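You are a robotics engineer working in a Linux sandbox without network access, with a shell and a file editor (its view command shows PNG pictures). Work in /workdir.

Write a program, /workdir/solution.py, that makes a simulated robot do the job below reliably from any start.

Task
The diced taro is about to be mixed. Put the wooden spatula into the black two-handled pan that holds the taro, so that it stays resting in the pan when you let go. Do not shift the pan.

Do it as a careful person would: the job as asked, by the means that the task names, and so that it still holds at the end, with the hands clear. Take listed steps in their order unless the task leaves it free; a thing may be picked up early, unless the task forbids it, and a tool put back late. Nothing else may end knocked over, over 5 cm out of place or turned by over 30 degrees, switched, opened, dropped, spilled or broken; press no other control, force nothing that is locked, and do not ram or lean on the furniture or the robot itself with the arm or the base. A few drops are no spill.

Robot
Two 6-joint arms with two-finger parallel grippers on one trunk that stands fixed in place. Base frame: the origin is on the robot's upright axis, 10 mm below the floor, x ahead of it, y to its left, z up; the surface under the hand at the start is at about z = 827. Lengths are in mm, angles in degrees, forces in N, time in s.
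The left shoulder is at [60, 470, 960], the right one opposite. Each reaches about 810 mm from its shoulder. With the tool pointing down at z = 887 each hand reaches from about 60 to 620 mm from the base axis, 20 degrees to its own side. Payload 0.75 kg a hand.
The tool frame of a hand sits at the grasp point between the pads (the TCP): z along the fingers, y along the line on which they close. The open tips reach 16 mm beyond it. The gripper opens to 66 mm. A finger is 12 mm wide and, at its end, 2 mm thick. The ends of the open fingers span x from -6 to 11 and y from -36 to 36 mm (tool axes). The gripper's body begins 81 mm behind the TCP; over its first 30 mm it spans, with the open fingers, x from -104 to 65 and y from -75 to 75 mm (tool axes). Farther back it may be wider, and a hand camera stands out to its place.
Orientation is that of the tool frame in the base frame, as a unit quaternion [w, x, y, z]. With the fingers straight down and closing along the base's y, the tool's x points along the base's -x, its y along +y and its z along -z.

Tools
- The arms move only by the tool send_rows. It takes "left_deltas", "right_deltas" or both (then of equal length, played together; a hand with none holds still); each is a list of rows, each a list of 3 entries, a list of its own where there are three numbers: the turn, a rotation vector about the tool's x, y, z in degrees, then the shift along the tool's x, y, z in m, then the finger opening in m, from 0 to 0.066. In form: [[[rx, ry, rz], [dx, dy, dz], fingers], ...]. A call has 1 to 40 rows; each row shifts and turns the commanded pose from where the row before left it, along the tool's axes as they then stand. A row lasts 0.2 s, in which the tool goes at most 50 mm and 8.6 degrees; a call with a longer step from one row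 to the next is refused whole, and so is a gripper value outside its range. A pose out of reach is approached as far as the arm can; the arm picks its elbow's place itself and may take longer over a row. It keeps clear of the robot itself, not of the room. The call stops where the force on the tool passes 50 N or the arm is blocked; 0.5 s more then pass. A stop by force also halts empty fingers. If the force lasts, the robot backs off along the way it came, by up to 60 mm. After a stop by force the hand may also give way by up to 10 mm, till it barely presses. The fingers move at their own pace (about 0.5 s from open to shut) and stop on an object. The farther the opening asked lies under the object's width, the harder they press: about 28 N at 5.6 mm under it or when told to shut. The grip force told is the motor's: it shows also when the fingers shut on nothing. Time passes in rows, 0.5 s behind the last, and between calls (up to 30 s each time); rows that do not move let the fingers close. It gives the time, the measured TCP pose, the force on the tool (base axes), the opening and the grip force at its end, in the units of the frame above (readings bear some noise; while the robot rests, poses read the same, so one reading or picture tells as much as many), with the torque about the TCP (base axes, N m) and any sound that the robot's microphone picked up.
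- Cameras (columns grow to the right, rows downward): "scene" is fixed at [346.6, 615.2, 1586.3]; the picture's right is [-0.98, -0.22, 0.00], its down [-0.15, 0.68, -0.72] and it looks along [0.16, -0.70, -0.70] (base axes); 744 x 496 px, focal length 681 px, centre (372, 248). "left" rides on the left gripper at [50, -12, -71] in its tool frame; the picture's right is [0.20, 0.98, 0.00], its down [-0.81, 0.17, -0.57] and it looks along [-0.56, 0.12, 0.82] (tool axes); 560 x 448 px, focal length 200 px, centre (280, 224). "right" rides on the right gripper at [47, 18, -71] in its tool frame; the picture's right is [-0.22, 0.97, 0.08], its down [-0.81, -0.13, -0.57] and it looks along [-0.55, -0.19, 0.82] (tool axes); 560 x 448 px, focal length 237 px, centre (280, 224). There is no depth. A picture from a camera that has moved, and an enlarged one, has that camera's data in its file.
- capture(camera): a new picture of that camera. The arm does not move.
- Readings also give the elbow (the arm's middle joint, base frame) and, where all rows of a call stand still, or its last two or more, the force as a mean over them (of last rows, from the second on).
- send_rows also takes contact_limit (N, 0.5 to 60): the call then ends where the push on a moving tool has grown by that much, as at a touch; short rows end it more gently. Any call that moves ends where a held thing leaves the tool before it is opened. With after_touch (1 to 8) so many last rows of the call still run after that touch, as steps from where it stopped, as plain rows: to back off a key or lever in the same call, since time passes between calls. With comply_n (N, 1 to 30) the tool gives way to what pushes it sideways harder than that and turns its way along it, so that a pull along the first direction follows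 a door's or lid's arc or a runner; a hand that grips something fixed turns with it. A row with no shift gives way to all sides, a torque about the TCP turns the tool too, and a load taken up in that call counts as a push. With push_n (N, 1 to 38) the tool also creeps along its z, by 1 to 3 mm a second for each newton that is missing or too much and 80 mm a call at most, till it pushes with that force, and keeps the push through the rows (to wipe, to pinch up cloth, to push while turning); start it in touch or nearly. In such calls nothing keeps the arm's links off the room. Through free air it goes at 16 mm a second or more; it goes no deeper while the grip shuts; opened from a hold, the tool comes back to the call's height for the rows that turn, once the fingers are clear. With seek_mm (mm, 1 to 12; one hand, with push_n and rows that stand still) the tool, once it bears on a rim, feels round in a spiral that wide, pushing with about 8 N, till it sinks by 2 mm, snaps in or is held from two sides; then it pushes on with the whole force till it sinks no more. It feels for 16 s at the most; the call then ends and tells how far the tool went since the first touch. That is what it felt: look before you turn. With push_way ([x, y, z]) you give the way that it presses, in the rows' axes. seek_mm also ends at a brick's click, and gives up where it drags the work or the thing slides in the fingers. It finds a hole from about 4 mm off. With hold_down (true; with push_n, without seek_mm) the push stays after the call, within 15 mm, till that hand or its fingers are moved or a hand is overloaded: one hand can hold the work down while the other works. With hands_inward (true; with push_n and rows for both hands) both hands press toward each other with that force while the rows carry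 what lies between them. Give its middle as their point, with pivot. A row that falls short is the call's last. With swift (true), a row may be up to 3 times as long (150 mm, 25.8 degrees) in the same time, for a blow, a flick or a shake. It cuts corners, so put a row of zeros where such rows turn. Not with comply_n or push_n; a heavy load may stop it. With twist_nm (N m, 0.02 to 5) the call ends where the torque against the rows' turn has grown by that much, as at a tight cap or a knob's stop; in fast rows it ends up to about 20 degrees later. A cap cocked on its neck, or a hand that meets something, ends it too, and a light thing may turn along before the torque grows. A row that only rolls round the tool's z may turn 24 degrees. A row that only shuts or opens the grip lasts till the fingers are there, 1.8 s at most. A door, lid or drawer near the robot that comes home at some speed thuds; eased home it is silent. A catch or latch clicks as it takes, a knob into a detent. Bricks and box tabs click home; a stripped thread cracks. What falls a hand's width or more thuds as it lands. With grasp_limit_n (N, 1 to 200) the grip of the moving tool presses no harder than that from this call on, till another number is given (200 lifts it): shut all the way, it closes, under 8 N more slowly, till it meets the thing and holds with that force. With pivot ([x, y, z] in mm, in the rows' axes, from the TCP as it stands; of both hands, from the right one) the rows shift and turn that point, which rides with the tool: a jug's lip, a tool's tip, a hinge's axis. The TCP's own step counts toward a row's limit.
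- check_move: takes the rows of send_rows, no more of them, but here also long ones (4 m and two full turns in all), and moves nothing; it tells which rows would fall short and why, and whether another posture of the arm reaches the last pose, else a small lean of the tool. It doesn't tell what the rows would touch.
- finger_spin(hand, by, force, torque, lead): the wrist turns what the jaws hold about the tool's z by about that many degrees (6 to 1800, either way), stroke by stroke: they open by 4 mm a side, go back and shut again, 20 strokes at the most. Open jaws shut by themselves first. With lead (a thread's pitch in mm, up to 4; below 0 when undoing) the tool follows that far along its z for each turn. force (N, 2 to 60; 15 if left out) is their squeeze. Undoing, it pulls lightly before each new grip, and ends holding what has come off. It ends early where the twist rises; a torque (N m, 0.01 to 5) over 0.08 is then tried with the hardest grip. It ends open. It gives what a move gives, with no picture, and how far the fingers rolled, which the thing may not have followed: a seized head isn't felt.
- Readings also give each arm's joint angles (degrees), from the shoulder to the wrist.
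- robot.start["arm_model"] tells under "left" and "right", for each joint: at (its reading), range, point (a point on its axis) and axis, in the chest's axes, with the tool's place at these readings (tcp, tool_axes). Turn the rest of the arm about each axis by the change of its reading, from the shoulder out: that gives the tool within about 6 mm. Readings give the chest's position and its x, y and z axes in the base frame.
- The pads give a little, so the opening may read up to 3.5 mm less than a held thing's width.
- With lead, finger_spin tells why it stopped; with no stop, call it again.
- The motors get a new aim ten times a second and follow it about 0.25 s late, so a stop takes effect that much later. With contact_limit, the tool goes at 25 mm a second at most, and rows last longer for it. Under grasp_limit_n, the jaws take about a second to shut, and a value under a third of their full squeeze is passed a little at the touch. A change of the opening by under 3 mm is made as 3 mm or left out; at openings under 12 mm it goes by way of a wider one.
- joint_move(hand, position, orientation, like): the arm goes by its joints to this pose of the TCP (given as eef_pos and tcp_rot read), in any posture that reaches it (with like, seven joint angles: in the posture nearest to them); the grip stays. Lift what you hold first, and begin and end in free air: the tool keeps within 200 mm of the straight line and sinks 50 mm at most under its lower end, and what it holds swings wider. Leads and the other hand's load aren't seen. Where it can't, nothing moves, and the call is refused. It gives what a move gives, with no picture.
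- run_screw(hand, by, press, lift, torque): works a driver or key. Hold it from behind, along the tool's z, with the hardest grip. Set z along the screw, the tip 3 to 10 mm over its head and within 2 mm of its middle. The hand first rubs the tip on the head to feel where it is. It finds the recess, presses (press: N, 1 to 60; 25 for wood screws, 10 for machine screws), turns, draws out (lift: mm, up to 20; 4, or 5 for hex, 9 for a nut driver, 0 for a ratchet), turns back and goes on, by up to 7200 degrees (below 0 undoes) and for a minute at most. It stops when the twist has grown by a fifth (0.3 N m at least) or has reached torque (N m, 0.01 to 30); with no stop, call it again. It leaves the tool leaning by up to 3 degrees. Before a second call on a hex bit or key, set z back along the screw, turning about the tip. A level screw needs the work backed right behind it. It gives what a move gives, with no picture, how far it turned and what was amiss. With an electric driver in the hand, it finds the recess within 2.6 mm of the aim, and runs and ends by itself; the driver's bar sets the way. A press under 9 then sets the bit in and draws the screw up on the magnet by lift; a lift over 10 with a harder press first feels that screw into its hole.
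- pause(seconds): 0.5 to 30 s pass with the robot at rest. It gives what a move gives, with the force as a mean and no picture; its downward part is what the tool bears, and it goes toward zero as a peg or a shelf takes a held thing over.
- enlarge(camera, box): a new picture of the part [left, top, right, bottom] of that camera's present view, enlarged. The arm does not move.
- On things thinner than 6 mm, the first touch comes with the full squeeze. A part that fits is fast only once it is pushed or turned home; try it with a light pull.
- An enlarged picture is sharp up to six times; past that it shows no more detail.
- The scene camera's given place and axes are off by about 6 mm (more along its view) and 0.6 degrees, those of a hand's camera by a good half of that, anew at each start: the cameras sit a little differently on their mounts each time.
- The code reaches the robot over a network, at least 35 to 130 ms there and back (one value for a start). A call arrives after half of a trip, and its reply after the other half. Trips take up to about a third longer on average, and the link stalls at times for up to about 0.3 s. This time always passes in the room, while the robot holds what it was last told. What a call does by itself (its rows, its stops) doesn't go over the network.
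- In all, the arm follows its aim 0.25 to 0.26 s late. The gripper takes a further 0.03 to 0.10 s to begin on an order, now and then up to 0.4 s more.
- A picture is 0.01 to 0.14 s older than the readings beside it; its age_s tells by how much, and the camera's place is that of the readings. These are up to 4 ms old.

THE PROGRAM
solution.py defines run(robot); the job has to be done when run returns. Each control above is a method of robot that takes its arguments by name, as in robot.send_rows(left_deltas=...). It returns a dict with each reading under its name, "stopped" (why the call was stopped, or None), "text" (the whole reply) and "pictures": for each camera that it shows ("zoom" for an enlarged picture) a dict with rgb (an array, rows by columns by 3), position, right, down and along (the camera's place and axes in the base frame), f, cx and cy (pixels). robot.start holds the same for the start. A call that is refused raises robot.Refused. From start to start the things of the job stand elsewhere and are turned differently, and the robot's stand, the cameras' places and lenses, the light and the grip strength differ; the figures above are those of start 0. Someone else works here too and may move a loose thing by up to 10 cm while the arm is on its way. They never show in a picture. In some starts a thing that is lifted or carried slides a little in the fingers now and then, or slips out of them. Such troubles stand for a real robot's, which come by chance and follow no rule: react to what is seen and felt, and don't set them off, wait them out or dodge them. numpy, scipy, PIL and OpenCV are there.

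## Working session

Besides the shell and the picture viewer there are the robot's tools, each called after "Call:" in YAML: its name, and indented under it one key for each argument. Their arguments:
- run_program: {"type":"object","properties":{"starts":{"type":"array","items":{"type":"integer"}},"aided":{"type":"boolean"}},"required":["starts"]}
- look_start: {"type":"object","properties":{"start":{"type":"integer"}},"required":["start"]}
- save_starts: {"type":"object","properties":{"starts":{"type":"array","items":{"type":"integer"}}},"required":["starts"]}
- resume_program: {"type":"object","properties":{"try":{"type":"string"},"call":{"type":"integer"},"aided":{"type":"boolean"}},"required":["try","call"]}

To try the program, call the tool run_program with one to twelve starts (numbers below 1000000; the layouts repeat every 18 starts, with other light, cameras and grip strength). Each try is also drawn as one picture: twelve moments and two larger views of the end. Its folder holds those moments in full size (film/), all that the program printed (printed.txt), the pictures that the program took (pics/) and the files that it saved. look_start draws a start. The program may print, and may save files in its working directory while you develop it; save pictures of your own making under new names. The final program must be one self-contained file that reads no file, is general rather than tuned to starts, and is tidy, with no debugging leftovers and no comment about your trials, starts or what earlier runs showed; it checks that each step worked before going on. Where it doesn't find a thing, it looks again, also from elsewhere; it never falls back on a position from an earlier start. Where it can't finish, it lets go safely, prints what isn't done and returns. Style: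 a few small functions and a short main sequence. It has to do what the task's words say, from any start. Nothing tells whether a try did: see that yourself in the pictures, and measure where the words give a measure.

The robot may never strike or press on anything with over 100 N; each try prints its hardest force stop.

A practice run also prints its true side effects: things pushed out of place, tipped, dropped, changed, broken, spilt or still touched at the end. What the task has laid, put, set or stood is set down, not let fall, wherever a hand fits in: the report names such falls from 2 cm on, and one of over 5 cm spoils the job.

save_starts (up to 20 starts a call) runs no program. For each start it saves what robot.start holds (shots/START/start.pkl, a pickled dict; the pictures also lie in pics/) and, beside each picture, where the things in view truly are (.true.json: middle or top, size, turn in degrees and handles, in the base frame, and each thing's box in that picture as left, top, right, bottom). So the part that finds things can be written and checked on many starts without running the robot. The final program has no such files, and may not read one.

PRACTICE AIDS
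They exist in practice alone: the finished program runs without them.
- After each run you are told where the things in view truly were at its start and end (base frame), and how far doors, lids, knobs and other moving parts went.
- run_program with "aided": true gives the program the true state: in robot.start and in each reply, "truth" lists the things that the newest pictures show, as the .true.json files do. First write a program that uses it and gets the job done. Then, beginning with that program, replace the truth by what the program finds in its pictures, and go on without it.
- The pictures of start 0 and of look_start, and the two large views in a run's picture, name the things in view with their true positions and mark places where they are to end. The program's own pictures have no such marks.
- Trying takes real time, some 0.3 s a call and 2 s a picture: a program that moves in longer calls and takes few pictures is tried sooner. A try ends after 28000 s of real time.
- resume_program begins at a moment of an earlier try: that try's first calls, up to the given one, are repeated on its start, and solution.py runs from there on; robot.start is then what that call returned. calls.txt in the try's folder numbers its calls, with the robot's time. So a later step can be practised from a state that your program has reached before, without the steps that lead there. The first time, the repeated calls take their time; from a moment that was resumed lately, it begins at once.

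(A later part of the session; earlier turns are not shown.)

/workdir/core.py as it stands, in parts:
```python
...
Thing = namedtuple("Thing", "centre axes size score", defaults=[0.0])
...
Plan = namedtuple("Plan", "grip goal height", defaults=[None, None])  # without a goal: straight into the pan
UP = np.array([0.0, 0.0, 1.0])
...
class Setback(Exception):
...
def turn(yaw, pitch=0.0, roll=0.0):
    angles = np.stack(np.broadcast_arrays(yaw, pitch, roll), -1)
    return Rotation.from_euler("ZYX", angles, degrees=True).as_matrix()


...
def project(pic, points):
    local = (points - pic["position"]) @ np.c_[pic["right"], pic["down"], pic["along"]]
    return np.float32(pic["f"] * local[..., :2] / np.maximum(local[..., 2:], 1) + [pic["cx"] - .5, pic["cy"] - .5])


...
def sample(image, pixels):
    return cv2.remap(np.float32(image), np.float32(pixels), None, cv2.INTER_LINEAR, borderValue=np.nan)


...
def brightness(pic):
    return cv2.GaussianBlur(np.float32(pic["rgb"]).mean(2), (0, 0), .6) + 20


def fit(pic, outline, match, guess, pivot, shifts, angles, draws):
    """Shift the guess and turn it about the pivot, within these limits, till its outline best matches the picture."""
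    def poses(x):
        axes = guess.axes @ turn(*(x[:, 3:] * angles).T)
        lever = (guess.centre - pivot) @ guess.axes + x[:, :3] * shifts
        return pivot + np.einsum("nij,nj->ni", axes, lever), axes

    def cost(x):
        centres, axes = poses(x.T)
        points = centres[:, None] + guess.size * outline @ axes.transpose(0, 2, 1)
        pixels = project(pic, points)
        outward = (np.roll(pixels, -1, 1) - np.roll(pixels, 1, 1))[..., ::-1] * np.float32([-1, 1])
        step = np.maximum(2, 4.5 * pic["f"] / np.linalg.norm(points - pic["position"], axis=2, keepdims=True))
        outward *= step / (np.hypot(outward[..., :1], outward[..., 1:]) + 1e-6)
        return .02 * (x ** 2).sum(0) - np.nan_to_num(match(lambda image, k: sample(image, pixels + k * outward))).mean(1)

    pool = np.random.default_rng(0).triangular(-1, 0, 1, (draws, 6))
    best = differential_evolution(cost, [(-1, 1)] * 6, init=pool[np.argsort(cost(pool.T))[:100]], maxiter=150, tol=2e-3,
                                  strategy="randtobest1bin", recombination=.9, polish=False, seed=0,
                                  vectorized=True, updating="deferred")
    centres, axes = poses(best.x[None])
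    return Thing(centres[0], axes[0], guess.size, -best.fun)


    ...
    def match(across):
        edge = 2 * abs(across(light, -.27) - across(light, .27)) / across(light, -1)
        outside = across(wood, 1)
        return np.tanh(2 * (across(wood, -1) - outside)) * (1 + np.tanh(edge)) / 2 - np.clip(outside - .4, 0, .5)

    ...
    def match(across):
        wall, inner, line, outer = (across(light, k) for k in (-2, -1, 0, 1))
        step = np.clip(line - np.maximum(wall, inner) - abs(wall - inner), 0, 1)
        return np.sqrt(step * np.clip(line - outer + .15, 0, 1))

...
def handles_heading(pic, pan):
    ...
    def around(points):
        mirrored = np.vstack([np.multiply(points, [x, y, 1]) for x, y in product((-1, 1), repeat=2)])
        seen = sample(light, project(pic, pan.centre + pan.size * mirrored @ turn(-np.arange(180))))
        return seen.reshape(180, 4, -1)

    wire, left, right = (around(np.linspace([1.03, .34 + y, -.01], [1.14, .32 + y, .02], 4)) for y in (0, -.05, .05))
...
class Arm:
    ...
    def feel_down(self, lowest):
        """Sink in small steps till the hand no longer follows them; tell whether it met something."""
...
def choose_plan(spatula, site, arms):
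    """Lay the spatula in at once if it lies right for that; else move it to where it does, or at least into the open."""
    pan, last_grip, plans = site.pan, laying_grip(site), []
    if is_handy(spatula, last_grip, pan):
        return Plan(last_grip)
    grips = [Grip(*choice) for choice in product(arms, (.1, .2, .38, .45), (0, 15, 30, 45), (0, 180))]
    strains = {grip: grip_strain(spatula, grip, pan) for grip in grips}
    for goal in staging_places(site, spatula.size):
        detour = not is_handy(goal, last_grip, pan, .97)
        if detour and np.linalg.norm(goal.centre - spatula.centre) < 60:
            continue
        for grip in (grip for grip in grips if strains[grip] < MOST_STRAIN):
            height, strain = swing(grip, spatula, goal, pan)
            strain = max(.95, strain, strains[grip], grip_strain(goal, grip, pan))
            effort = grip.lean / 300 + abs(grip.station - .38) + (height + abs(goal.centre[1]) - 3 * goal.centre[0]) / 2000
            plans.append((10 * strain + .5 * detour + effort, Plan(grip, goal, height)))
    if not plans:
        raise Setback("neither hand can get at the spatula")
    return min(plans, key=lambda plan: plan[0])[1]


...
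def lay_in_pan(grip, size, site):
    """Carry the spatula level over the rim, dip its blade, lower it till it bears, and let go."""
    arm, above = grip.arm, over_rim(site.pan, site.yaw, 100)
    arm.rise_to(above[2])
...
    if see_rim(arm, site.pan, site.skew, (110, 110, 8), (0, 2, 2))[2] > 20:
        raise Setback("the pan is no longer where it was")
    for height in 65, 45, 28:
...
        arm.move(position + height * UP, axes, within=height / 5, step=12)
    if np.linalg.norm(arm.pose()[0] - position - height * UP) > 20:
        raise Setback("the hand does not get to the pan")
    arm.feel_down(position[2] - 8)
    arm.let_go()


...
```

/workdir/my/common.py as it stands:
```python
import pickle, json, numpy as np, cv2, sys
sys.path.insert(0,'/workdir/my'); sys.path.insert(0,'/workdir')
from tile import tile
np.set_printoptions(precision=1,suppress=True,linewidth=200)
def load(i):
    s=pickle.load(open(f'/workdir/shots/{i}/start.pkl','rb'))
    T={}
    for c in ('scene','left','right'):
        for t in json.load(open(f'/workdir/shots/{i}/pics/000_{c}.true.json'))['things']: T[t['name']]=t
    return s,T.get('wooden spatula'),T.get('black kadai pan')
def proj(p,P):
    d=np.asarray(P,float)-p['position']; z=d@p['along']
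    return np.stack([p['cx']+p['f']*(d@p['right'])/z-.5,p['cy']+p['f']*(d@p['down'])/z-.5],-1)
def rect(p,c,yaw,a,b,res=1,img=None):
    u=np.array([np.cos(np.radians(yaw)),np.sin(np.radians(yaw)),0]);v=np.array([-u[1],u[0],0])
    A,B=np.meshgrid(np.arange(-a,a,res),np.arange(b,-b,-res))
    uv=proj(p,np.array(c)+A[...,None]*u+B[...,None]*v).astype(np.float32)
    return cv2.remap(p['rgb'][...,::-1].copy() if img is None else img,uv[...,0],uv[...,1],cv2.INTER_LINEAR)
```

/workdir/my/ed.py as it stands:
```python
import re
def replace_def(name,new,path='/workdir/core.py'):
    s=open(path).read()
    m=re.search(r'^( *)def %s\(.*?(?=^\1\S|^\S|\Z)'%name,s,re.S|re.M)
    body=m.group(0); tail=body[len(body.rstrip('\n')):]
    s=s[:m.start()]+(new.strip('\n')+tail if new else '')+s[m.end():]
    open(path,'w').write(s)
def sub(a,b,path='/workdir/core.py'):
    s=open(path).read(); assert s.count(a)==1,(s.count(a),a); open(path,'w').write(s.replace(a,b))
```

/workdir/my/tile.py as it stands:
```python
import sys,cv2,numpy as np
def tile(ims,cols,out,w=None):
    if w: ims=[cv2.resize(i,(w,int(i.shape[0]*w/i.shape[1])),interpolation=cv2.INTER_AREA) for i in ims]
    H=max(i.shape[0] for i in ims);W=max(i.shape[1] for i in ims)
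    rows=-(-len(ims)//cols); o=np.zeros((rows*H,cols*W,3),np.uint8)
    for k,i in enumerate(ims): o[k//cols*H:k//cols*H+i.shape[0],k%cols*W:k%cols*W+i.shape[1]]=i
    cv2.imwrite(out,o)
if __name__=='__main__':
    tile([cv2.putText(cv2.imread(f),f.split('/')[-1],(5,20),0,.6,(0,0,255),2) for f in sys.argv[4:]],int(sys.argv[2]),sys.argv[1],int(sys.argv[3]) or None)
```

Call:
run_program:
  starts: [11,15,19,20,21,22]
  aided: true

```text
start 11: the program ran to its end; ended at 117 s after 104 calls; force stops 0; side effects: none; picture: runs/016_start11/film.png
truly, at the start (base frame, mm): wooden spatula middle [412.0, -27.0, 814.0], turned -69.0 degrees; black kadai pan middle [736.0, 188.0, 881.0], turned -97.0 degrees; front right burner knob middle [618.0, 293.0, 821.0], turned to 0.0 degrees (shut 0.0, open 180.0); steel cup of turmeric middle [598.0, -157.0, 823.0], turned -104.0 degrees
truly, at the end (base frame, mm): wooden spatula middle [696.0, 236.0, 899.0], turned -50.0 degrees; black kadai pan middle [737.0, 188.0, 881.0], turned -97.0 degrees
truly, parts that move: front right burner knob turns from 0 (shut) to 180 (open) degrees: 0 at the start, 0 to 0 on the way, 0 at the end; back right burner knob turns from 0 (shut) to 180 (open) degrees: 0 at the start, 0 to 0 on the way, 0 at the end; middle burner knob turns from 0 (shut) to 180 (open) degrees: 0 at the start, 0 to 0 on the way, 0 at the end; top drawer slides from 0 (shut) to 441 (open) mm: 0 at the start, 0 to 0 on the way, 0 at the end; second drawer slides from 0 (shut) to 441 (open) mm: 0 at the start, 0 to 0 on the way, 0 at the end; third drawer slides from 0 (shut) to 441 (open) mm: 0 at the start, 0 to 0 on the way, 0 at the end
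TEST blind find_spatula
The spatula rests in the pan.

start 15: the program ran to its end; ended at 100 s after 96 calls; force stops 0; side effects: none; picture: runs/016_start15/film.png
truly, at the start (base frame, mm): wooden spatula middle [374.0, -3.0, 822.0], turned -102.0 degrees; black kadai pan middle [705.0, 184.0, 890.0], turned -88.0 degrees; front right burner knob middle [571.0, 272.0, 829.0], turned to 0.0 degrees (shut 0.0, open 180.0); back right burner knob middle [568.0, 352.0, 829.0], turned to 0.0 degrees (shut 0.0, open 180.0); steel cup of turmeric middle [602.0, -129.0, 831.0], turned -74.0 degrees
truly, at the end (base frame, mm): wooden spatula middle [663.0, 224.0, 908.0], turned -48.0 degrees; black kadai pan middle [705.0, 184.0, 890.0], turned -88.0 degrees
truly, parts that move: front right burner knob turns from 0 (shut) to 180 (open) degrees: 0 at the start, 0 to 0 on the way, 0 at the end; back right burner knob turns from 0 (shut) to 180 (open) degrees: 0 at the start, 0 to 0 on the way, 0 at the end; middle burner knob turns from 0 (shut) to 180 (open) degrees: 0 at the start, 0 to 0 on the way, 0 at the end; back left burner knob turns from 0 (shut) to 180 (open) degrees: 0 at the start, 0 to 0 on the way, 0 at the end; front left burner knob turns from 0 (shut) to 180 (open) degrees: 0 at the start, 0 to 0 on the way, 0 at the end; top drawer slides from 0 (shut) to 448 (open) mm: 0 at the start, 0 to 0 on the way, 0 at the end; second drawer slides from 0 (shut) to 448 (open) mm: 0 at the start, 0 to 0 on the way, 0 at the end; third drawer slides from 0 (shut) to 448 (open) mm: 0 at the start, 0 to 0 on the way, 0 at the end
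TEST blind find_spatula
The spatula rests in the pan.

start 19: the program ran to its end; ended at 242 s after 227 calls; force stops 0; side effects: none; picture: runs/016_start19/film.png
truly, at the start (base frame, mm): wooden spatula middle [360.0, -108.0, 849.0], turned -171.0 degrees; black kadai pan middle [661.0, 160.0, 919.0], turned -89.0 degrees; front right burner knob middle [525.0, 251.0, 857.0], turned to 0.0 degrees (shut 0.0, open 180.0); back right burner knob middle [523.0, 333.0, 857.0], turned to 0.0 degrees (shut 0.0, open 180.0); steel cup of turmeric middle [568.0, -176.0, 859.0], turned -92.0 degrees; middle burner knob middle [522.0, 415.0, 857.0], turned to 0.0 degrees (shut 0.0, open 180.0)
truly, at the end (base frame, mm): wooden spatula middle [619.0, 201.0, 936.0], turned -45.0 degrees; black kadai pan middle [661.0, 160.0, 919.0], turned -89.0 degrees; front right burner knob middle [525.0, 251.0, 857.0], turned to 0.0 degrees (shut 0.0, open 180.0); back right burner knob middle [523.0, 333.0, 857.0], turned to 0.0 degrees (shut 0.0, open 180.0)
truly, parts that move: front right burner knob turns from 0 (shut) to 180 (open) degrees: 0 at the start, 0 to 0 on the way, 0 at the end; back right burner knob turns from 0 (shut) to 180 (open) degrees: 0 at the start, 0 to 0 on the way, 0 at the end; middle burner knob turns from 0 (shut) to 180 (open) degrees: 0 at the start, 0 to 0 on the way, 0 at the end; back left burner knob turns from 0 (shut) to 180 (open) degrees: 0 at the start, 0 to 0 on the way, 0 at the end; front left burner knob turns from 0 (shut) to 180 (open) degrees: 0 at the start, 0 to 0 on the way, 0 at the end; top drawer slides from 0 (shut) to 459 (open) mm: 0 at the start, 0 to 0 on the way, 0 at the end;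 second drawer slides from 0 (shut) to 459 (open) mm: 0 at the start, 0 to 0 on the way, 0 at the end; third drawer slides from 0 (shut) to 459 (open) mm: 0 at the start, 0 to 0 on the way, 0 at the end
TEST blind find_spatula
Setback: stopped in row 2 (right hand): the held thing left the tool; the commanded pose is now the measured one
TEST blind find_spatula
TEST blind find_spatula
The spatula rests in the pan.

start 20: the program ran to its end; ended at 207 s after 187 calls; force stops 0; side effects: none; picture: runs/016_start20/film.png
truly, at the start (base frame, mm): wooden spatula middle [394.0, 87.0, 849.0], turned -165.0 degrees; black kadai pan middle [711.0, 182.0, 918.0], turned -94.0 degrees; kitchen scale tare button middle [532.0, -600.0, 859.0], slid to -0.0 (shut 0.0, open 2.0); kitchen scale middle [616.0, -548.0, 849.0], turned -91.0 degrees; front right burner knob middle [583.0, 284.0, 856.0], turned to 0.0 degrees (shut 0.0, open 180.0)
truly, at the end (base frame, mm): wooden spatula middle [663.0, 210.0, 936.0], turned -27.0 degrees; black kadai pan middle [708.0, 183.0, 918.0], turned -94.0 degrees
truly, parts that move: kitchen scale tare button slides from 0 (shut) to 2 (open) mm: -0 at the start, -0 to -0 on the way, -0 at the end; front right burner knob turns from 0 (shut) to 180 (open) degrees: 0 at the start, 0 to 0 on the way, 0 at the end; back right burner knob turns from 0 (shut) to 180 (open) degrees: 0 at the start, 0 to 0 on the way, 0 at the end; middle burner knob turns from 0 (shut) to 180 (open) degrees: 0 at the start, 0 to 0 on the way, 0 at the end; back left burner knob turns from 0 (shut) to 180 (open) degrees: 0 at the start, 0 to 0 on the way, 0 at the end; front left burner knob turns from 0 (shut) to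 180 (open) degrees: 0 at the start, 0 to 0 on the way, 0 at the end; top drawer slides from 0 (shut) to 457 (open) mm: 0 at the start, 0 to 0 on the way, 0 at the end; second drawer slides from 0 (shut) to 457 (open) mm: 0 at the start, 0 to 0 on the way, 0 at the end
TEST blind measure_pan
TEST blind find_spatula
TEST blind measure_pan
TEST blind find_spatula
TEST blind measure_pan
The spatula rests in the pan.

start 21: the program ran to its end; ended at 126 s after 107 calls; force stops 0; side effects: none; picture: runs/016_start21/film.png
truly, at the start (base frame, mm): wooden spatula middle [363.0, 23.0, 820.0], turned -51.0 degrees; black kadai pan middle [638.0, 190.0, 887.0], turned -86.0 degrees; front right burner knob middle [501.0, 271.0, 827.0], turned to 0.0 degrees (shut 0.0, open 180.0); back right burner knob middle [496.0, 350.0, 827.0], turned to 0.0 degrees (shut 0.0, open 180.0); middle burner knob middle [490.0, 429.0, 827.0], turned to 0.0 degrees (shut 0.0, open 180.0); steel cup of turmeric middle [556.0, -137.0, 829.0], turned -121.0 degrees; back left burner knob middle [485.0, 508.0, 827.0], turned to 0.0 degrees (shut 0.0, open 180.0)
truly, at the end (base frame, mm): wooden spatula middle [595.0, 228.0, 904.0], turned -43.0 degrees; black kadai pan middle [638.0, 190.0, 887.0], turned -86.0 degrees; front right burner knob middle [501.0, 271.0, 827.0], turned to 0.0 degrees (shut 0.0, open 180.0); back right burner knob middle [496.0, 350.0, 827.0], turned to 0.0 degrees (shut 0.0, open 180.0)
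truly, parts that move: front right burner knob turns from 0 (shut) to 180 (open) degrees: 0 at the start, 0 to 0 on the way, 0 at the end; back right burner knob turns from 0 (shut) to 180 (open) degrees: 0 at the start, 0 to 0 on the way, 0 at the end; middle burner knob turns from 0 (shut) to 180 (open) degrees: 0 at the start, 0 to 0 on the way, 0 at the end; back left burner knob turns from 0 (shut) to 180 (open) degrees: 0 at the start, 0 to 0 on the way, 0 at the end; front left burner knob turns from 0 (shut) to 180 (open) degrees: 0 at the start, 0 to 0 on the way, 0 at the end; top drawer slides from 0 (shut) to 443 (open) mm: 0 at the start, 0 to 0 on the way, 0 at the end; second drawer slides from 0 (shut) to 443 (open) mm: 0 at the start, 0 to 0 on the way, 0 at the end
TEST blind measure_pan
TEST blind find_spatula
TEST blind measure_pan
The spatula rests in the pan.

start 22: the program ran to its end; ended at 199 s after 184 calls; force stops 0; side effects: none; picture: runs/016_start22/film.png
truly, at the start (base frame, mm): wooden spatula middle [463.0, -83.0, 840.0], turned 179.0 degrees; black kadai pan middle [693.0, 181.0, 909.0], turned -84.0 degrees; front right burner knob middle [550.0, 259.0, 847.0], turned to 0.0 degrees (shut 0.0, open 180.0); back right burner knob middle [541.0, 340.0, 847.0], turned to 0.0 degrees (shut 0.0, open 180.0); middle burner knob middle [533.0, 421.0, 847.0], turned to 0.0 degrees (shut 0.0, open 180.0)
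truly, at the end (base frame, mm): wooden spatula middle [641.0, 227.0, 929.0], turned -39.0 degrees; black kadai pan middle [693.0, 181.0, 909.0], turned -84.0 degrees; oven temperature dial middle [289.0, 222.0, 731.0], turned to 0.0 degrees (shut 0.0, open 260.0)
truly, parts that move: front right burner knob turns from 0 (shut) to 180 (open) degrees: 0 at the start, 0 to 0 on the way, 0 at the end; back right burner knob turns from 0 (shut) to 180 (open) degrees: 0 at the start, 0 to 0 on the way, 0 at the end; middle burner knob turns from 0 (shut) to 180 (open) degrees: 0 at the start, 0 to 0 on the way, 0 at the end; back left burner knob turns from 0 (shut) to 180 (open) degrees: 0 at the start, 0 to 0 on the way, 0 at the end; front left burner knob turns from 0 (shut) to 180 (open) degrees: 0 at the start, 0 to 0 on the way, 0 at the end; top drawer slides from 0 (shut) to 455 (open) mm: 0 at the start, 0 to 0 on the way, 0 at the end; second drawer slides from 0 (shut) to 455 (open) mm: 0 at the start, 0 to 0 on the way, 0 at the end; third drawer slides from 0 (shut) to 455 (open) mm: 0 at the start, 0 to 0 on the way, 0 at the end
TEST blind measure_pan
TEST blind find_spatula
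TEST blind measure_pan
TEST blind find_spatula
TEST blind measure_pan
The spatula rests in the pan.
```

```bash
cd /workdir && for s in 20 21 22; do grep 'measure_pan' runs/016_start$s/log.txt | cut -c1-200; done; awk '/pick_up/{n++} n>=2' runs/016_start20/log.txt | grep -v fit_ | head -60 | cut -c1-170
```

```text
  16.7 measure_pan -> (<[718.4 185.8 947.1] ypr[110.   0.   0.] L124 s0.00>, left, -24.00, rv[1.5 1.2 0. ], pic) | S[394  87 849] y-165.0 t1 f839.0 P[711 182 918] y-94.0 t0 cpu4.1
 108.9 measure_pan -> (<[716.7 186.3 947. ] ypr[110.   0.   0.] L124 s0.00>, left, -24.00, rv[1.6 1.  0. ], pic) | S[410  73 849] y-64.0 t0 f841.0 P[711 182 918] y-94.0 t0 cpu3.6
 203.1 measure_pan -> (<[713.7 186.4 948.3] ypr[109.   0.   0.] L123 s0.00>, left, -24.00, rv[1.6 1.1 0. ], pic) | S[663 210 937] y-27.0 t16 f888.0 P[708 183 918] y-94.0 t0 cpu3.6
  28.0 measure_pan -> (<[635.8 193.1 914.3] ypr[178.   0.   0.] L120 s0.00>, left, -42.00, rv[0.5 0.7 0. ], pic) | S[363  23 820] y-51.0 t0 f812.0 P[638 190 887] y-86.0 t0 cpu7.0
 121.7 measure_pan -> (<[636.2 192.8 913.5] ypr[178.   0.   0.] L120 s0.00>, left, -42.00, rv[0.4 0.6 0. ], pic) | S[595 228 904] y-43.0 t14 f862.0 P[638 190 887] y-86.0 t0 cpu6.0
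  17.6 measure_pan -> (<[688.9 177.  942.7] ypr[178.   0.   0.] L125 s0.00>, left, -42.00, rv[ 2.3 -2.1  0. ], pic) | S[463 -83 840] y179.0 t0 f832.0 P[693 181 909] y-84.0 t0 cpu3.9
 114.2 measure_pan -> (<[687.  176.8 942.9] ypr[178.   0.   0.] L125 s0.00>, left, -42.00, rv[ 2.2 -2.5  0. ], pic) | S[393 -56 840] y-69.0 t0 f832.0 P[693 181 909] y-84.0 t0 cpu3.8
 196.1 measure_pan -> (<[688.6 177.  942.2] ypr[178.   0.   0.] L125 s0.00>, left, -42.00, rv[ 1.9 -2.4  0. ], pic) | S[641 227 929] y-39.0 t13 f887.0 P[693 181 909] y-84.0 t0 cpu3.5
 162.2 pick_up -> None | S[395 142 880] y-64.0 t1 f870.0 P[711 182 918] y-94.0 t0 cpu0.1
 163.8    . l 5 [ 357.2  221.8 1045.6] F [ 0.9  0.  -9.9] w 21.8 j [ -8 106  17  60 -38] S[ 393  140 1039] y-65.0 t1 f1030.0 P[711 182 918] y-94.0 t0  
 163.8 see_held -> <[-75.7   5.1  48.8] ypr[-179.7  -28.6 -179.7] L290 s0.00> | S[ 393  140 1039] y-65.0 t1 f1030.0 P[711 182 918] y-94.0 t0 cpu0.1
 165.9    . l 7 [ 566.4  252.1 1063.8] F [-20.9   7.4  -8.9] w 21.8 j [19 66  0 65 -1] S[ 645  215 1060] y-24.0 t2 f1046.0 P[711 182 918] y-94.0 t0  
 166.7    . l 1 [ 573.2  253.2 1052.4] F [-2.9  1.6  2.9] w 21.8 j [21 66  0 64  0] S[ 652  217 1048] y-23.0 t2 f1035.0 P[711 182 918] y-94.0 t0  
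 166.7 see_held -> <[-73.7   4.6  49.3] ypr[ 179.5  -28.7 -178.6] L290 s0.00> | S[ 653  217 1047] y-23.0 t2 f1034.0 P[711 182 918] y-94.0 t0 cpu0.1
 168.6    . l 3 [ 573.9  247.8 1028. ] F [-30.4  14.2 -13.3] w 21.8 j [38 39  0 92  0] S[645 214 991] y-23.0 t19 f934.0 P[711 182 918] y-94.0 t0  
 168.6 see_held -> <[-71.5   4.5  52.2] ypr[ 179.9  -31.3 -179.5] L290 s0.00> | S[645 214 991] y-23.0 t19 f933.0 P[711 182 918] y-94.0 t0 cpu0.1
 169.7    . l 2 [574.7 243.7 990.6] F [ 32.6 -14.4   7.2] w 21.8 j [37 48  0 84  0] S[647 209 954] y-24.0 t19 f898.0 P[711 182 918] y-94.0 t0  
 170.7    . l 2 [ 570.2  245.4 1012.3] F [ 29.8 -13.7   8.5] w 21.8 j [33 51  0 82  0] S[642 211 974] y-23.0 t21 f914.0 P[711 182 918] y-94.0 t0  
 170.7 see_held -> <[-67.4   5.4  57.8] ypr[ 179.3  -35.7 -179.2] L290 s0.00> | S[642 211 974] y-23.0 t21 f914.0 P[711 182 918] y-94.0 t0 cpu0.1
 172.0    . l 2 [570.9 245.6 995.2] F [ 27.2 -12.3   5.7] w 21.8 j [29 61  0 71  0] S[645 210 963] y-23.0 t17 f912.0 P[711 182 918] y-94.0 t0  
 172.8    . l 1 [571.  245.8 993.4] F [ 27.9 -11.9   4.9] w 21.8 j [29 62  0 71  0] S[645 211 961] y-23.0 t16 f911.0 P[711 182 918] y-94.0 t0  
 173.6    . l 1 [570.6 245.8 991.5] F [ 27.2 -12.9   4.9] w 21.8 j [29 62  0 70  0] S[645 211 959] y-23.0 t16 f909.0 P[711 182 918] y-94.0 t0  
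 174.3    . l 1 [570.6 246.1 989.5] F [ 27.  -13.    5.2] w 21.8 j [29 63  0 70  0] S[645 211 957] y-23.0 t16 f907.0 P[711 182 918] y-94.0 t0  
 175.1    . l 1 [570.  246.2 987.3] F [ 26.6 -12.1   4.2] w 21.8 j [29 63  0 69  0] S[644 211 955] y-23.0 t16 f905.0 P[711 182 918] y-94.0 t0  
 175.9    . l 1 [570.2 246.1 985.8] F [ 26.5 -11.4   4.2] w 21.8 j [29 64  0 69  0] S[644 211 953] y-23.0 t16 f904.0 P[711 182 918] y-94.0 t0  
 176.7    . l 1 [570.5 246.1 985. ] F [ 25.7 -10.6   4.2] w 21.8 j [29 64  0 69  0] S[645 211 953] y-23.0 t16 f903.0 P[711 182 918] y-94.0 t0  
 177.5    . l 1 [570.9 245.9 983. ] F [ 25.3 -10.6   5. ] w 21.8 j [29 64  0 68  0] S[645 211 951] y-23.0 t16 f901.0 P[711 182 918] y-94.0 t0  
 178.3    . l 1 [570.7 246.2 981.8] F [ 25.4 -10.2   4. ] w 21.8 j [29 64  0 68  0] S[645 211 950] y-23.0 t16 f900.0 P[711 182 918] y-94.0 t0  
 179.1    . l 1 [570.7 245.8 980.4] F [ 24.6 -11.    5.2] w 21.8 j [29 65  0 68  0] S[645 211 948] y-23.0 t16 f899.0 P[711 182 918] y-94.0 t0  
 179.9    . l 1 [570.3 246.  978.3] F [ 23.9 -10.8   4.1] w 21.8 j [29 65  0 67  0] S[644 211 946] y-23.0 t16 f897.0 P[711 182 918] y-94.0 t0  
 180.7    . l 1 [570.4 246.1 976.8] F [24.2 -9.6  4.4] w 21.8 j [29 65  0 67  0] S[645 211 945] y-23.0 t16 f896.0 P[711 182 918] y-94.0 t0  
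 181.4    . l 1 [570.7 246.  976.3] F [22.4 -8.7  4.4] w 21.8 j [29 66  0 67  0] S[645 210 944] y-23.0 t16 f895.0 P[711 182 918] y-94.0 t0  
 182.2    . l 1 [571.2 246.  975.5] F [21.1 -9.8  3.8] w 21.8 j [29 66  0 67  0] S[645 210 944] y-23.0 t16 f895.0 P[711 182 918] y-94.0 t0  
 183.0    . l 1 [571.1 245.9 974. ] F [ 20.2 -10.6   4.4] w 21.8 j [29 66  0 66  0] S[645 210 943] y-23.0 t16 f894.0 P[711 182 918] y-94.0 t0  
 183.8    . l 1 [571.6 245.6 973.1] F [21.8 -9.5  5.5] w 21.8 j [29 66  0 66  0] S[646 210 942] y-23.0 t16 f894.0 P[711 182 918] y-94.0 t0  
 184.6    . l 1 [572.1 245.5 973.1] F [22.5 -9.3  8.2] w 21.8 j [29 66  0 65  0] S[647 210 942] y-23.0 t15 f895.0 P[711 182 918] y-94.0 t0  
 185.4    . l 1 [572.  245.7 972.7] F [22.8 -8.8  8.2] w 21.8 j [28 67  0 65  0] S[647 210 942] y-23.0 t15 f895.0 P[711 182 918] y-94.0 t0  
 186.4    . l 2 [572.  245.9 972.1] F [14.2 -6.7  3.3] w 37.8 j [28 67  0 65  0] S[661 208 938] y-26.0 t16 f889.0 P[711 182 918] y-94.0 t0  
 188.4    . l 7 [ 556.5  252.5 1035.1] F [ -1.9   0.9 -10.2] w 37.8 j [26 59  0 77  0] S[658 208 938] y-26.0 t16 f889.0 P[708 183 918] y-94.0 t0  
 188.4 lay_in_pan -> None | S[658 208 938] y-26.0 t16 f889.0 P[708 183 918] y-94.0 t0 cpu0.8
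 191.4    . l 12 [ 178.2  269.4 1135.2] F [  6.8 -10.1   8.7] w 65.5 j [-23  98  -2 102  16] S[658 208 938] y-26.0 t16 f889.0 P[708 183 918] y-94.0 t0  
 195.1    . l 8 [ 292.9  134.  1131.8] F [-11.5  16.3 -14.3] w 65.5 j [ 12  59   0 107  54] S[658 208 938] y-26.0 t16 f889.0 P[708 183 918] y-94.0 t0  
 197.4    . l 8 [ 184.1  263.9 1128.4] F [  7.6 -10.1   8.2] w 65.5 j [-20  97   0 103  14] S[658 208 938] y-26.0 t16 f889.0 P[708 183 918] y-94.0 t0  
 201.4    . l 11 [ 552.9  254.6 1136.2] F [-19.8   7.1 -10.6] w 65.5 j [14 62  1 68 -1] S[658 208 938] y-26.0 t16 f889.0 P[708 183 918] y-94.0 t0  
 203.1    . l 3 [ 572.4  251.3 1057.4] F [ 4.  -1.3  7.4] w 65.5 j [16 75  0 53  0] S[663 209 937] y-27.0 t16 f888.0 P[708 183 918] y-94.0 t0  
 203.1 measure_pan -> (<[713.7 186.4 948.3] ypr[109.   0.   0.] L123 s0.00>, left, -24.00, rv[1.6 1.1 0. ], pic) | S[663 210 937] y-27.0 t16 f888.0 P[708 183 918] y-94.0 
 206.8    . l 12 [ 184.   265.2 1121.6] F [  7.7 -10.6   8.5] w 65.5 j [-21  99   0 102  14] S[663 210 936] y-27.0 t16 f888.0 P[708 183 918] y-94.0 t0  
 206.8 lies_in_pan -> True | S[663 210 936] y-27.0 t16 f888.0 P[708 183 918] y-94.0 t0 cpu1.0
```

```bash
cd /workdir/my && cat > t13.py <<'E'
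from common import *
import core, glob
from core import *
def votes(pic, rim):
    light = np.log(brightness(pic))
    tilt = Rotation.align_vectors([rim.axes[:, 2]], [UP])[0].as_matrix()
    def around(points):
        mirrored = np.vstack([np.multiply(points, [x, y, 1]) for x, y in product((-1, 1), repeat=2)])
        seen = sample(light, project(pic, rim.centre + rim.size * mirrored @ turn(-np.arange(180)) @ tilt.T))
        return seen.reshape(180, 4, -1)
    wire, left, right = (around(np.linspace([1.03, .34 + y, -.01], [1.14, .32 + y, .02], 4)) for y in (0, -.05, .05))
    grip = around([[1.22, .31, .04], [1.27, .29, .05], [1.33, .22, .06], [1.35, .12, .06], [1.34, .02, .06]])
    v = np.clip(wire - np.maximum(left, right), 0, .4) + np.clip(wire - grip.max(2, keepdims=True), -.2, .5)
    return np.nan_to_num(v).mean((1, 2))
def rep(v,t):
    e=(np.arange(180)-t+90)%180-90
    return '%4d %.2f/%.2f'%(e[v.argmax()],v[abs(e)<8].max(),v[abs(e)>15].max())
for d in sorted(glob.glob('/workdir/runs/01[0-6]*/fits.pkl')):
    F=[f for f in pickle.load(open(d,'rb')) if f[0]=='fit_rim' and f[1]=='measure_pan' and f[5][3]>.25][:3]
    t=F[0][6]['black kadai pan']['yaw']+90
    V=[votes(f[2],Thing(*f[5])) for f in F]
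    print(d.split('/')[-2].ljust(12),*[rep(v,t) for v in V],'| sum',rep(V[0]+V[1],t), ' rim scores',[round(f[5][3],2) for f in F])
E
python3 t13.py
```

```text
010_start1     -7 0.74/0.25   -9 0.22/0.12   -9 0.09/0.12 | sum   -7 0.96/0.27  rim scores [np.float64(0.55), np.float64(0.74), np.float64(0.61)]
010_start2     -7 0.81/0.25   -9 0.18/0.13   -9 0.10/0.09 | sum   -7 0.99/0.14  rim scores [np.float64(0.59), np.float64(0.6), np.float64(0.65)]
010_start3     -7 0.72/0.23   -7 0.37/0.13   -7 0.50/0.09 | sum   -7 1.09/0.32  rim scores [np.float64(0.56), np.float64(0.71), np.float64(0.66)]
010_start4     -7 0.73/0.22   -9 0.15/0.11   -9 0.09/0.07 | sum   -7 0.84/0.13  rim scores [np.float64(0.53), np.float64(0.7), np.float64(0.64)]
010_start6     -9 0.43/0.27  -11 0.13/0.17  -11 -0.04/0.14 | sum   -9 0.56/0.24  rim scores [np.float64(0.52), np.float64(0.62), np.float64(0.64)]
010_start7     -8 0.39/0.17   -4 0.40/0.12   -5 0.61/0.11 | sum   -8 0.57/0.14  rim scores [np.float64(0.7), np.float64(0.76), np.float64(0.7)]
010_start8     -6 0.70/-0.01   -9 0.25/0.13   -8 0.47/0.20 | sum   -6 0.95/-0.01  rim scores [np.float64(0.62), np.float64(0.54), np.float64(0.47)]
010_start9     -7 0.82/0.21   -6 0.41/0.10   -5 0.49/0.23 | sum   -7 1.16/0.30  rim scores [np.float64(0.64), np.float64(0.7), np.float64(0.56)]
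011_start10    -7 0.45/0.23   -7 0.27/0.12   -8 0.63/0.15 | sum   -7 0.72/0.22  rim scores [np.float64(0.48), np.float64(0.66), np.float64(0.58)]
011_start11    -6 0.75/0.15   -9 0.24/0.12  -10 0.08/0.16 | sum   -6 0.97/0.26  rim scores [np.float64(0.61), np.float64(0.73), np.float64(0.57)]
011_start12    -6 0.72/0.06  -84 -0.04/0.09   -5 0.29/0.15 | sum   -6 0.68/0.02  rim scores [np.float64(0.66), np.float64(0.34), np.float64(0.69)]
011_start13    -7 0.49/0.25   -7 0.60/0.14   -7 0.77/0.15 | sum   -7 1.09/0.17  rim scores [np.float64(0.57), np.float64(0.64), np.float64(0.62)]
011_start14    -7 0.70/0.14  -11 0.06/0.12   -9 0.09/0.13 | sum   -8 0.76/0.11  rim scores [np.float64(0.67), np.float64(0.65), np.float64(0.5)]
011_start15    -7 0.78/0.14   -7 0.58/0.15   -7 0.61/0.11 | sum   -7 1.36/0.16  rim scores [np.float64(0.64), np.float64(0.45), np.float64(0.53)]
011_start16    -6 0.63/0.21   -6 0.64/0.18   -5 0.73/0.08 | sum   -6 1.27/0.30  rim scores [np.float64(0.6), np.float64(0.66), np.float64(0.64)]
011_start17    -6 0.67/0.20  -10 0.02/0.15  -11 0.06/0.09 | sum   -6 0.62/0.24  rim scores [np.float64(0.56), np.float64(0.47), np.float64(0.44)]
011_start18    -7 0.63/0.08   -4 0.40/0.14   -4 0.67/0.03 | sum   -6 0.90/0.15  rim scores [np.float64(0.52), np.float64(0.59), np.float64(0.59)]
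011_start5     -7 0.64/0.19  -12 0.04/0.11   -9 0.23/0.09 | sum   -8 0.67/0.13  rim scores [np.float64(0.5), np.float64(0.56), np.float64(0.51)]
012_start13    -7 0.49/0.25   -7 0.60/0.14   -7 0.71/0.14 | sum   -7 1.09/0.16  rim scores [np.float64(0.57), np.float64(0.65), np.float64(0.61)]
012_start15    -7 0.78/0.14   -7 0.59/0.15   -7 0.63/0.11 | sum   -7 1.36/0.16  rim scores [np.float64(0.64), np.float64(0.46), np.float64(0.52)]
012_start24    -6 0.63/0.24  -11 0.19/0.12  -11 -0.00/0.10 | sum   -6 0.82/0.25  rim scores [np.float64(0.67), np.float64(0.63), np.float64(0.66)]
012_start25    -6 0.48/0.18   -5 0.58/0.12   -5 0.80/0.29 | sum   -5 0.94/0.26  rim scores [np.float64(0.38), np.float64(0.79), np.float64(0.69)]
012_start29    -7 0.43/0.23  -10 0.23/0.12  -10 0.07/0.12 | sum   -7 0.65/0.28  rim scores [np.float64(0.45), np.float64(0.74), np.float64(0.65)]
012_start31    -8 0.60/0.09   -6 0.37/0.13   -7 0.54/0.06 | sum   -6 0.94/0.22  rim scores [np.float64(0.54), np.float64(0.65), np.float64(0.66)]
012_start33    -7 0.88/0.27   -7 0.58/0.20   -7 0.57/0.11 | sum   -7 1.45/0.20  rim scores [np.float64(0.64), np.float64(0.54), np.float64(0.59)]
012_start49    -8 0.46/0.18   -7 0.60/0.17   -7 0.66/0.09 | sum   -7 1.05/0.10  rim scores [np.float64(0.5), np.float64(0.67), np.float64(0.67)]
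013_start31    -7 0.60/0.09   -5 0.33/0.13   -7 0.53/0.06 | sum   -7 0.89/0.21  rim scores [np.float64(0.54), np.float64(0.66), np.float64(0.66)]
013_start33    -7 0.88/0.27   -7 0.60/0.19   -7 0.53/0.15 | sum   -7 1.48/0.23  rim scores [np.float64(0.64), np.float64(0.55), np.float64(0.6)]
013_start42    -8 0.51/0.13  -11 0.17/0.17  -11 -0.06/0.15 | sum   -8 0.68/0.28  rim scores [np.float64(0.57), np.float64(0.76), np.float64(0.64)]
013_start60    -6 0.77/0.18  -10 0.12/0.14   -9 0.10/0.15 | sum   -7 0.85/0.28  rim scores [np.float64(0.63), np.float64(0.69), np.float64(0.63)]
015_start11    -6 0.75/0.15   -9 0.25/0.13   -9 0.08/0.11 | sum   -6 0.96/0.27  rim scores [np.float64(0.61), np.float64(0.74), np.float64(0.64)]
015_start15    -7 0.78/0.14   -7 0.59/0.17   -7 0.67/0.10 | sum   -7 1.37/0.17  rim scores [np.float64(0.64), np.float64(0.44), np.float64(0.52)]
015_start29    -7 0.43/0.23  -11 0.24/0.12  -10 0.11/0.12 | sum   -7 0.66/0.28  rim scores [np.float64(0.45), np.float64(0.74), np.float64(0.62)]
015_start33    -7 0.88/0.27   -7 0.59/0.18   -7 0.55/0.13 | sum   -7 1.47/0.21  rim scores [np.float64(0.64), np.float64(0.54), np.float64(0.59)]
015_start47    -7 0.76/0.14   -9 0.37/0.13   -9 0.15/0.16 | sum   -7 1.14/0.27  rim scores [np.float64(0.6), np.float64(0.72), np.float64(0.62)]
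015_start51    -7 0.65/0.20   -7 0.31/0.13   -7 0.76/0.08 | sum   -7 0.96/0.11  rim scores [np.float64(0.5), np.float64(0.64), np.float64(0.63)]
015_start65    -7 0.60/0.20  -12 0.23/0.12   -9 0.17/0.11 | sum   -7 0.83/0.21  rim scores [np.float64(0.57), np.float64(0.69), np.float64(0.66)]
015_start69    -7 0.68/0.16   -6 0.38/0.12   -7 0.49/0.14 | sum   -7 0.96/0.15  rim scores [np.float64(0.72), np.float64(0.65), np.float64(0.59)]
016_start11    -6 0.75/0.15  -10 0.23/0.12   -9 0.06/0.14 | sum   -6 0.95/0.26  rim scores [np.float64(0.61), np.float64(0.74), np.float64(0.64)]
016_start15    -7 0.78/0.14   -7 0.58/0.15   -7 0.68/0.13 | sum   -7 1.36/0.16  rim scores [np.float64(0.64), np.float64(0.45), np.float64(0.53)]
016_start19    -7 0.71/0.14   -9 0.11/0.11   -9 0.03/0.18 | sum   -7 0.82/0.09  rim scores [np.float64(0.63), np.float64(0.67), np.float64(0.56)]
016_start20    -8 0.23/0.21   -8 0.26/0.12   -8 0.26/0.15 | sum   -8 0.49/0.13  rim scores [np.float64(0.34), np.float64(0.56), np.float64(0.57)]
016_start21    -6 0.43/0.36   -6 0.58/0.25   -7 0.70/0.12 | sum   -6 1.01/0.30  rim scores [np.float64(0.31), np.float64(0.55), np.float64(0.58)]
016_start22    -8 0.15/0.21   -9 0.20/0.09   -9 0.12/0.12 | sum   -9 0.34/0.11  rim scores [np.float64(0.45), np.float64(0.73), np.float64(0.62)]
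```

```bash
cd /workdir/my && cat > e10.py <<'E'
from ed import *
sub('''        seen = sample(light, project(pic, pan.centre + pan.size * mirrored @ turn(-np.arange(180))))
        return seen.reshape(180, 4, -1)
''','''        turned = mirrored @ turn(-np.arange(180)) @ pan.axes.T
        return sample(light, project(pic, pan.centre + pan.size * turned)).reshape(180, 4, -1)
''')
sub('''        return .02 * (x ** 2).sum(0) - np.nan_to_num(match(lambda image, k: sample(image, pixels + k * outward))).mean(1)
''','''        agreement = match(lambda image, k: sample(image, pixels + k * outward))
        return .02 * (x ** 2).sum(0) - np.nan_to_num(agreement).mean(1)
''')
sub('''    best = differential_evolution(cost, [(-1, 1)] * 6, init=pool[np.argsort(cost(pool.T))[:100]], maxiter=150, tol=2e-3,
                                  strategy="randtobest1bin", recombination=.9, polish=False, seed=0,
''','''    best = differential_evolution(cost, [(-1, 1)] * 6, init=pool[np.argsort(cost(pool.T))[:100]], maxiter=150,
                                  tol=2e-3, strategy="randtobest1bin", recombination=.9, polish=False, seed=0,
''')
sub('''    """Lay the spatula in at once if it lies right for that; else move it to where it does, or at least into the open."""''',
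'''    """Lay the spatula in at once if it lies right for that; else move it to where it does, or into the open."""''')
sub('''            effort = grip.lean / 300 + abs(grip.station - .38) + (height + abs(goal.centre[1]) - 3 * goal.centre[0]) / 2000
            plans.append((10 * strain + .5 * detour + effort, Plan(grip, goal, height)))
''','''            awkward = grip.lean / 300 + abs(grip.station - .38) + height / 2000
            off_centre = (abs(goal.centre[1]) - 3 * goal.centre[0]) / 2000
            plans.append((10 * strain + .5 * detour + awkward + off_centre, Plan(grip, goal, height)))
''')
sub('''    arm.feel_down(position[2] - 8)
''','''    arm.feel_down(position[2] - 8)  # no deeper: the spatula may tilt in the fingers instead of stopping them
''')
E
python3 e10.py; cd ..; awk 'length>120{print FILENAME": "FNR": "length}' core.py; python3 -m pyflakes core.py 2>&1 | head; cp core.py solution.py; python3 -c "import solution"; wc -l solution.py; sed -n '/^# -* handling/,$p' solution.py
```

```text
core.py: 498: 122
python3.13: No module named pyflakes
620 solution.py
# ---------------------------------------------------------------- handling

def survey(spatula, grip):
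    """Look steeply down on the whole spatula: seen along its length, much of it may be lost in glare."""
    view = grip._replace(station=.75 if grip.flip else .25, lean=grip.lean / 2)
    grip.arm.move(*grip_pose(spatula, view, 220), within=30)
    seen = list(spatula_candidates(grip.arm.look(), spatula.centre[2], spatula.size, 30))
    if not seen or best_of(seen).score < SPATULA_SEEN:
        raise Setback("the hand does not see the spatula")
    return best_of(seen)


def approach(spatula, grip):
    """Bring the open fingers just over the handle and give the spatula as seen from there, or None if it has moved."""
    for back in 120, 60, 35:
        grip.arm.move(*grip_pose(spatula, grip, back), within=8)
        pic, aim = grip.arm.look(), spatula_point(spatula, grip.station)
        spatula = fit_spatula(pic, spatula, aim, (50, 50, 25), (8, 6, 6))
        if spatula.score < SPATULA_GLIMPSED or np.linalg.norm(spatula_point(spatula, grip.station) - aim) > 10 + back / 4:
            return None
    return spatula


def reach_for(spatula, site, arms):
    """Choose a plan and get the hand ready for it; choose anew if a closer look shows that it will not do."""
    for _ in range(3):
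        plan = choose_plan(spatula, site, arms)
        spatula = survey(spatula, plan.grip)
        close_up = grip_strain(spatula, plan.grip, site.pan) < MOST_STRAIN and approach(spatula, plan.grip)
        if close_up:
            return close_up, plan
        plan.grip.arm.park()
    raise Setback("the hand does not get to the spatula")


def see_held(grip, size, least_score):
    """Measure how the spatula has slid or tilted in the fingers, and give it in the tool's frame."""
    pic, (position, axes) = grip.arm.look(), grip.arm.pose()
    meant_position, meant_axes = grip_pose(Thing(np.zeros(3), np.eye(3), size), grip)
    guess = Thing(position - axes @ meant_axes.T @ meant_position, axes @ meant_axes.T, size)
    seen = fit_spatula(pic, guess, position + PINCH * axes[:, 2], (45, 7, 6), (2.5, 35, 4))
    if seen.score < least_score:
        raise Setback("the spatula does not sit in the fingers as it should")
    return Thing((seen.centre - position) @ axes, axes.T @ seen.axes, size)


def pick_up(spatula, grip):
    """Pinch the handle with the fingertips just touching the counter, gently at first, and lift it a little."""
    arm, (position, axes) = grip.arm, grip_pose(spatula, grip)
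    arm.opening = 52
    arm.move(position + 22 * UP, axes, within=4, step=12)
    arm.feel_down(position[2] - 16)
    arm.taken_at = arm.pose()
    for _ in range(4):
        arm.ease_off()
        arm.set_fingers(0, force=7)
        if arm.gap() < 30:
            break
    if not 14 < arm.gap() < 34:
        arm.let_go()
        raise Setback("the fingers missed the handle")
    arm.set_fingers(0)
    arm.shift(45 * UP, step=10)


def set_down(arm, position, axes, height):
    """Carry the spatula at this height to a pose on the counter, and let go once it bears."""
    arm.rise_to(position[2] + height)
    arm.move(position + height * UP, arm.pose()[1], within=20)
    arm.move(position + height * UP, axes)
    arm.move(position + 30 * UP, axes, within=8, step=15)
    if not arm.feel_down(position[2] - 40):
        raise Setback("there is no counter under the spatula")
    arm.ease_off()
    arm.let_go()


def pose_to_lay(held, site):
    """The tool's pose that puts the held spatula to rest, with the fingers outside the rim."""
    pinched_at = .5 + (PINCH * UP - held.centre) @ held.axes[:, 0] / held.size
    if pinched_at > REST_STATION:
        raise Setback("the spatula is held too short to reach into the pan")
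    rest = resting_spatula(site, max(REST_STATION, pinched_at + .11))
    axes = rest.axes @ held.axes.T
    return rest.centre - axes @ held.centre, site.skew @ axes


def lay_in_pan(grip, size, site):
    """Carry the spatula level over the rim, dip its blade, lower it till it bears, and let go."""
    arm, above = grip.arm, over_rim(site.pan, site.yaw, 100)
    arm.rise_to(above[2])
    arm.move(above, site.skew @ turn(site.yaw) @ see_held(grip, size, SPATULA_GLIMPSED).axes.T, within=15)
    if see_rim(arm, site.pan, site.skew, (110, 110, 8), (0, 2, 2))[2] > 20:
        raise Setback("the pan is no longer where it was")
    for height in 65, 45, 28:
        position, axes = pose_to_lay(see_held(grip, size, SPATULA_HALF_SEEN), site)
        arm.move(position + height * UP, axes, within=height / 5, step=12)
    if np.linalg.norm(arm.pose()[0] - position - height * UP) > 20:
        raise Setback("the hand does not get to the pan")
    arm.feel_down(position[2] - 8)  # no deeper: the spatula may tilt in the fingers instead of stopping them
    arm.let_go()


def clear_hands(arms):
    """Put back whatever a hand still holds, and draw both hands out of the way."""
    for arm in arms:
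        if arm.holds():
            set_down(arm, *arm.taken_at, 200)
        arm.park()


def next_step(robot, arms):
    """Tell whether the spatula rests in the pan. If not, lay it in, or move it to where that can be done from."""
    clear_hands(arms)
    site = measure_pan(robot, arms)
    clear_hands(arms)
    if any(lies_in_pan(*view) for view in site.views):
        return True
    spatula, plan = reach_for(find_spatula(robot, arms, site.pan), site, arms)
    pick_up(spatula, plan.grip)
    if plan.goal:
        set_down(plan.grip.arm, *grip_pose(plan.goal, plan.grip), plan.height)
    else:
        lay_in_pan(plan.grip, spatula.size, site)
    return False


def run(robot):
    arms = [Arm(robot, "left"), Arm(robot, "right")]
    for _ in range(14):
        try:
            if next_step(robot, arms):
                print("The spatula rests in the pan.")
                return
        except (Setback, robot.Refused) as setback:
            print("Setback:", setback)
    try:
        clear_hands(arms)
    except (Setback, robot.Refused) as setback:
        print("The hands are not clear:", setback)
    print("Not done: the spatula was not seen resting in the pan.")
```

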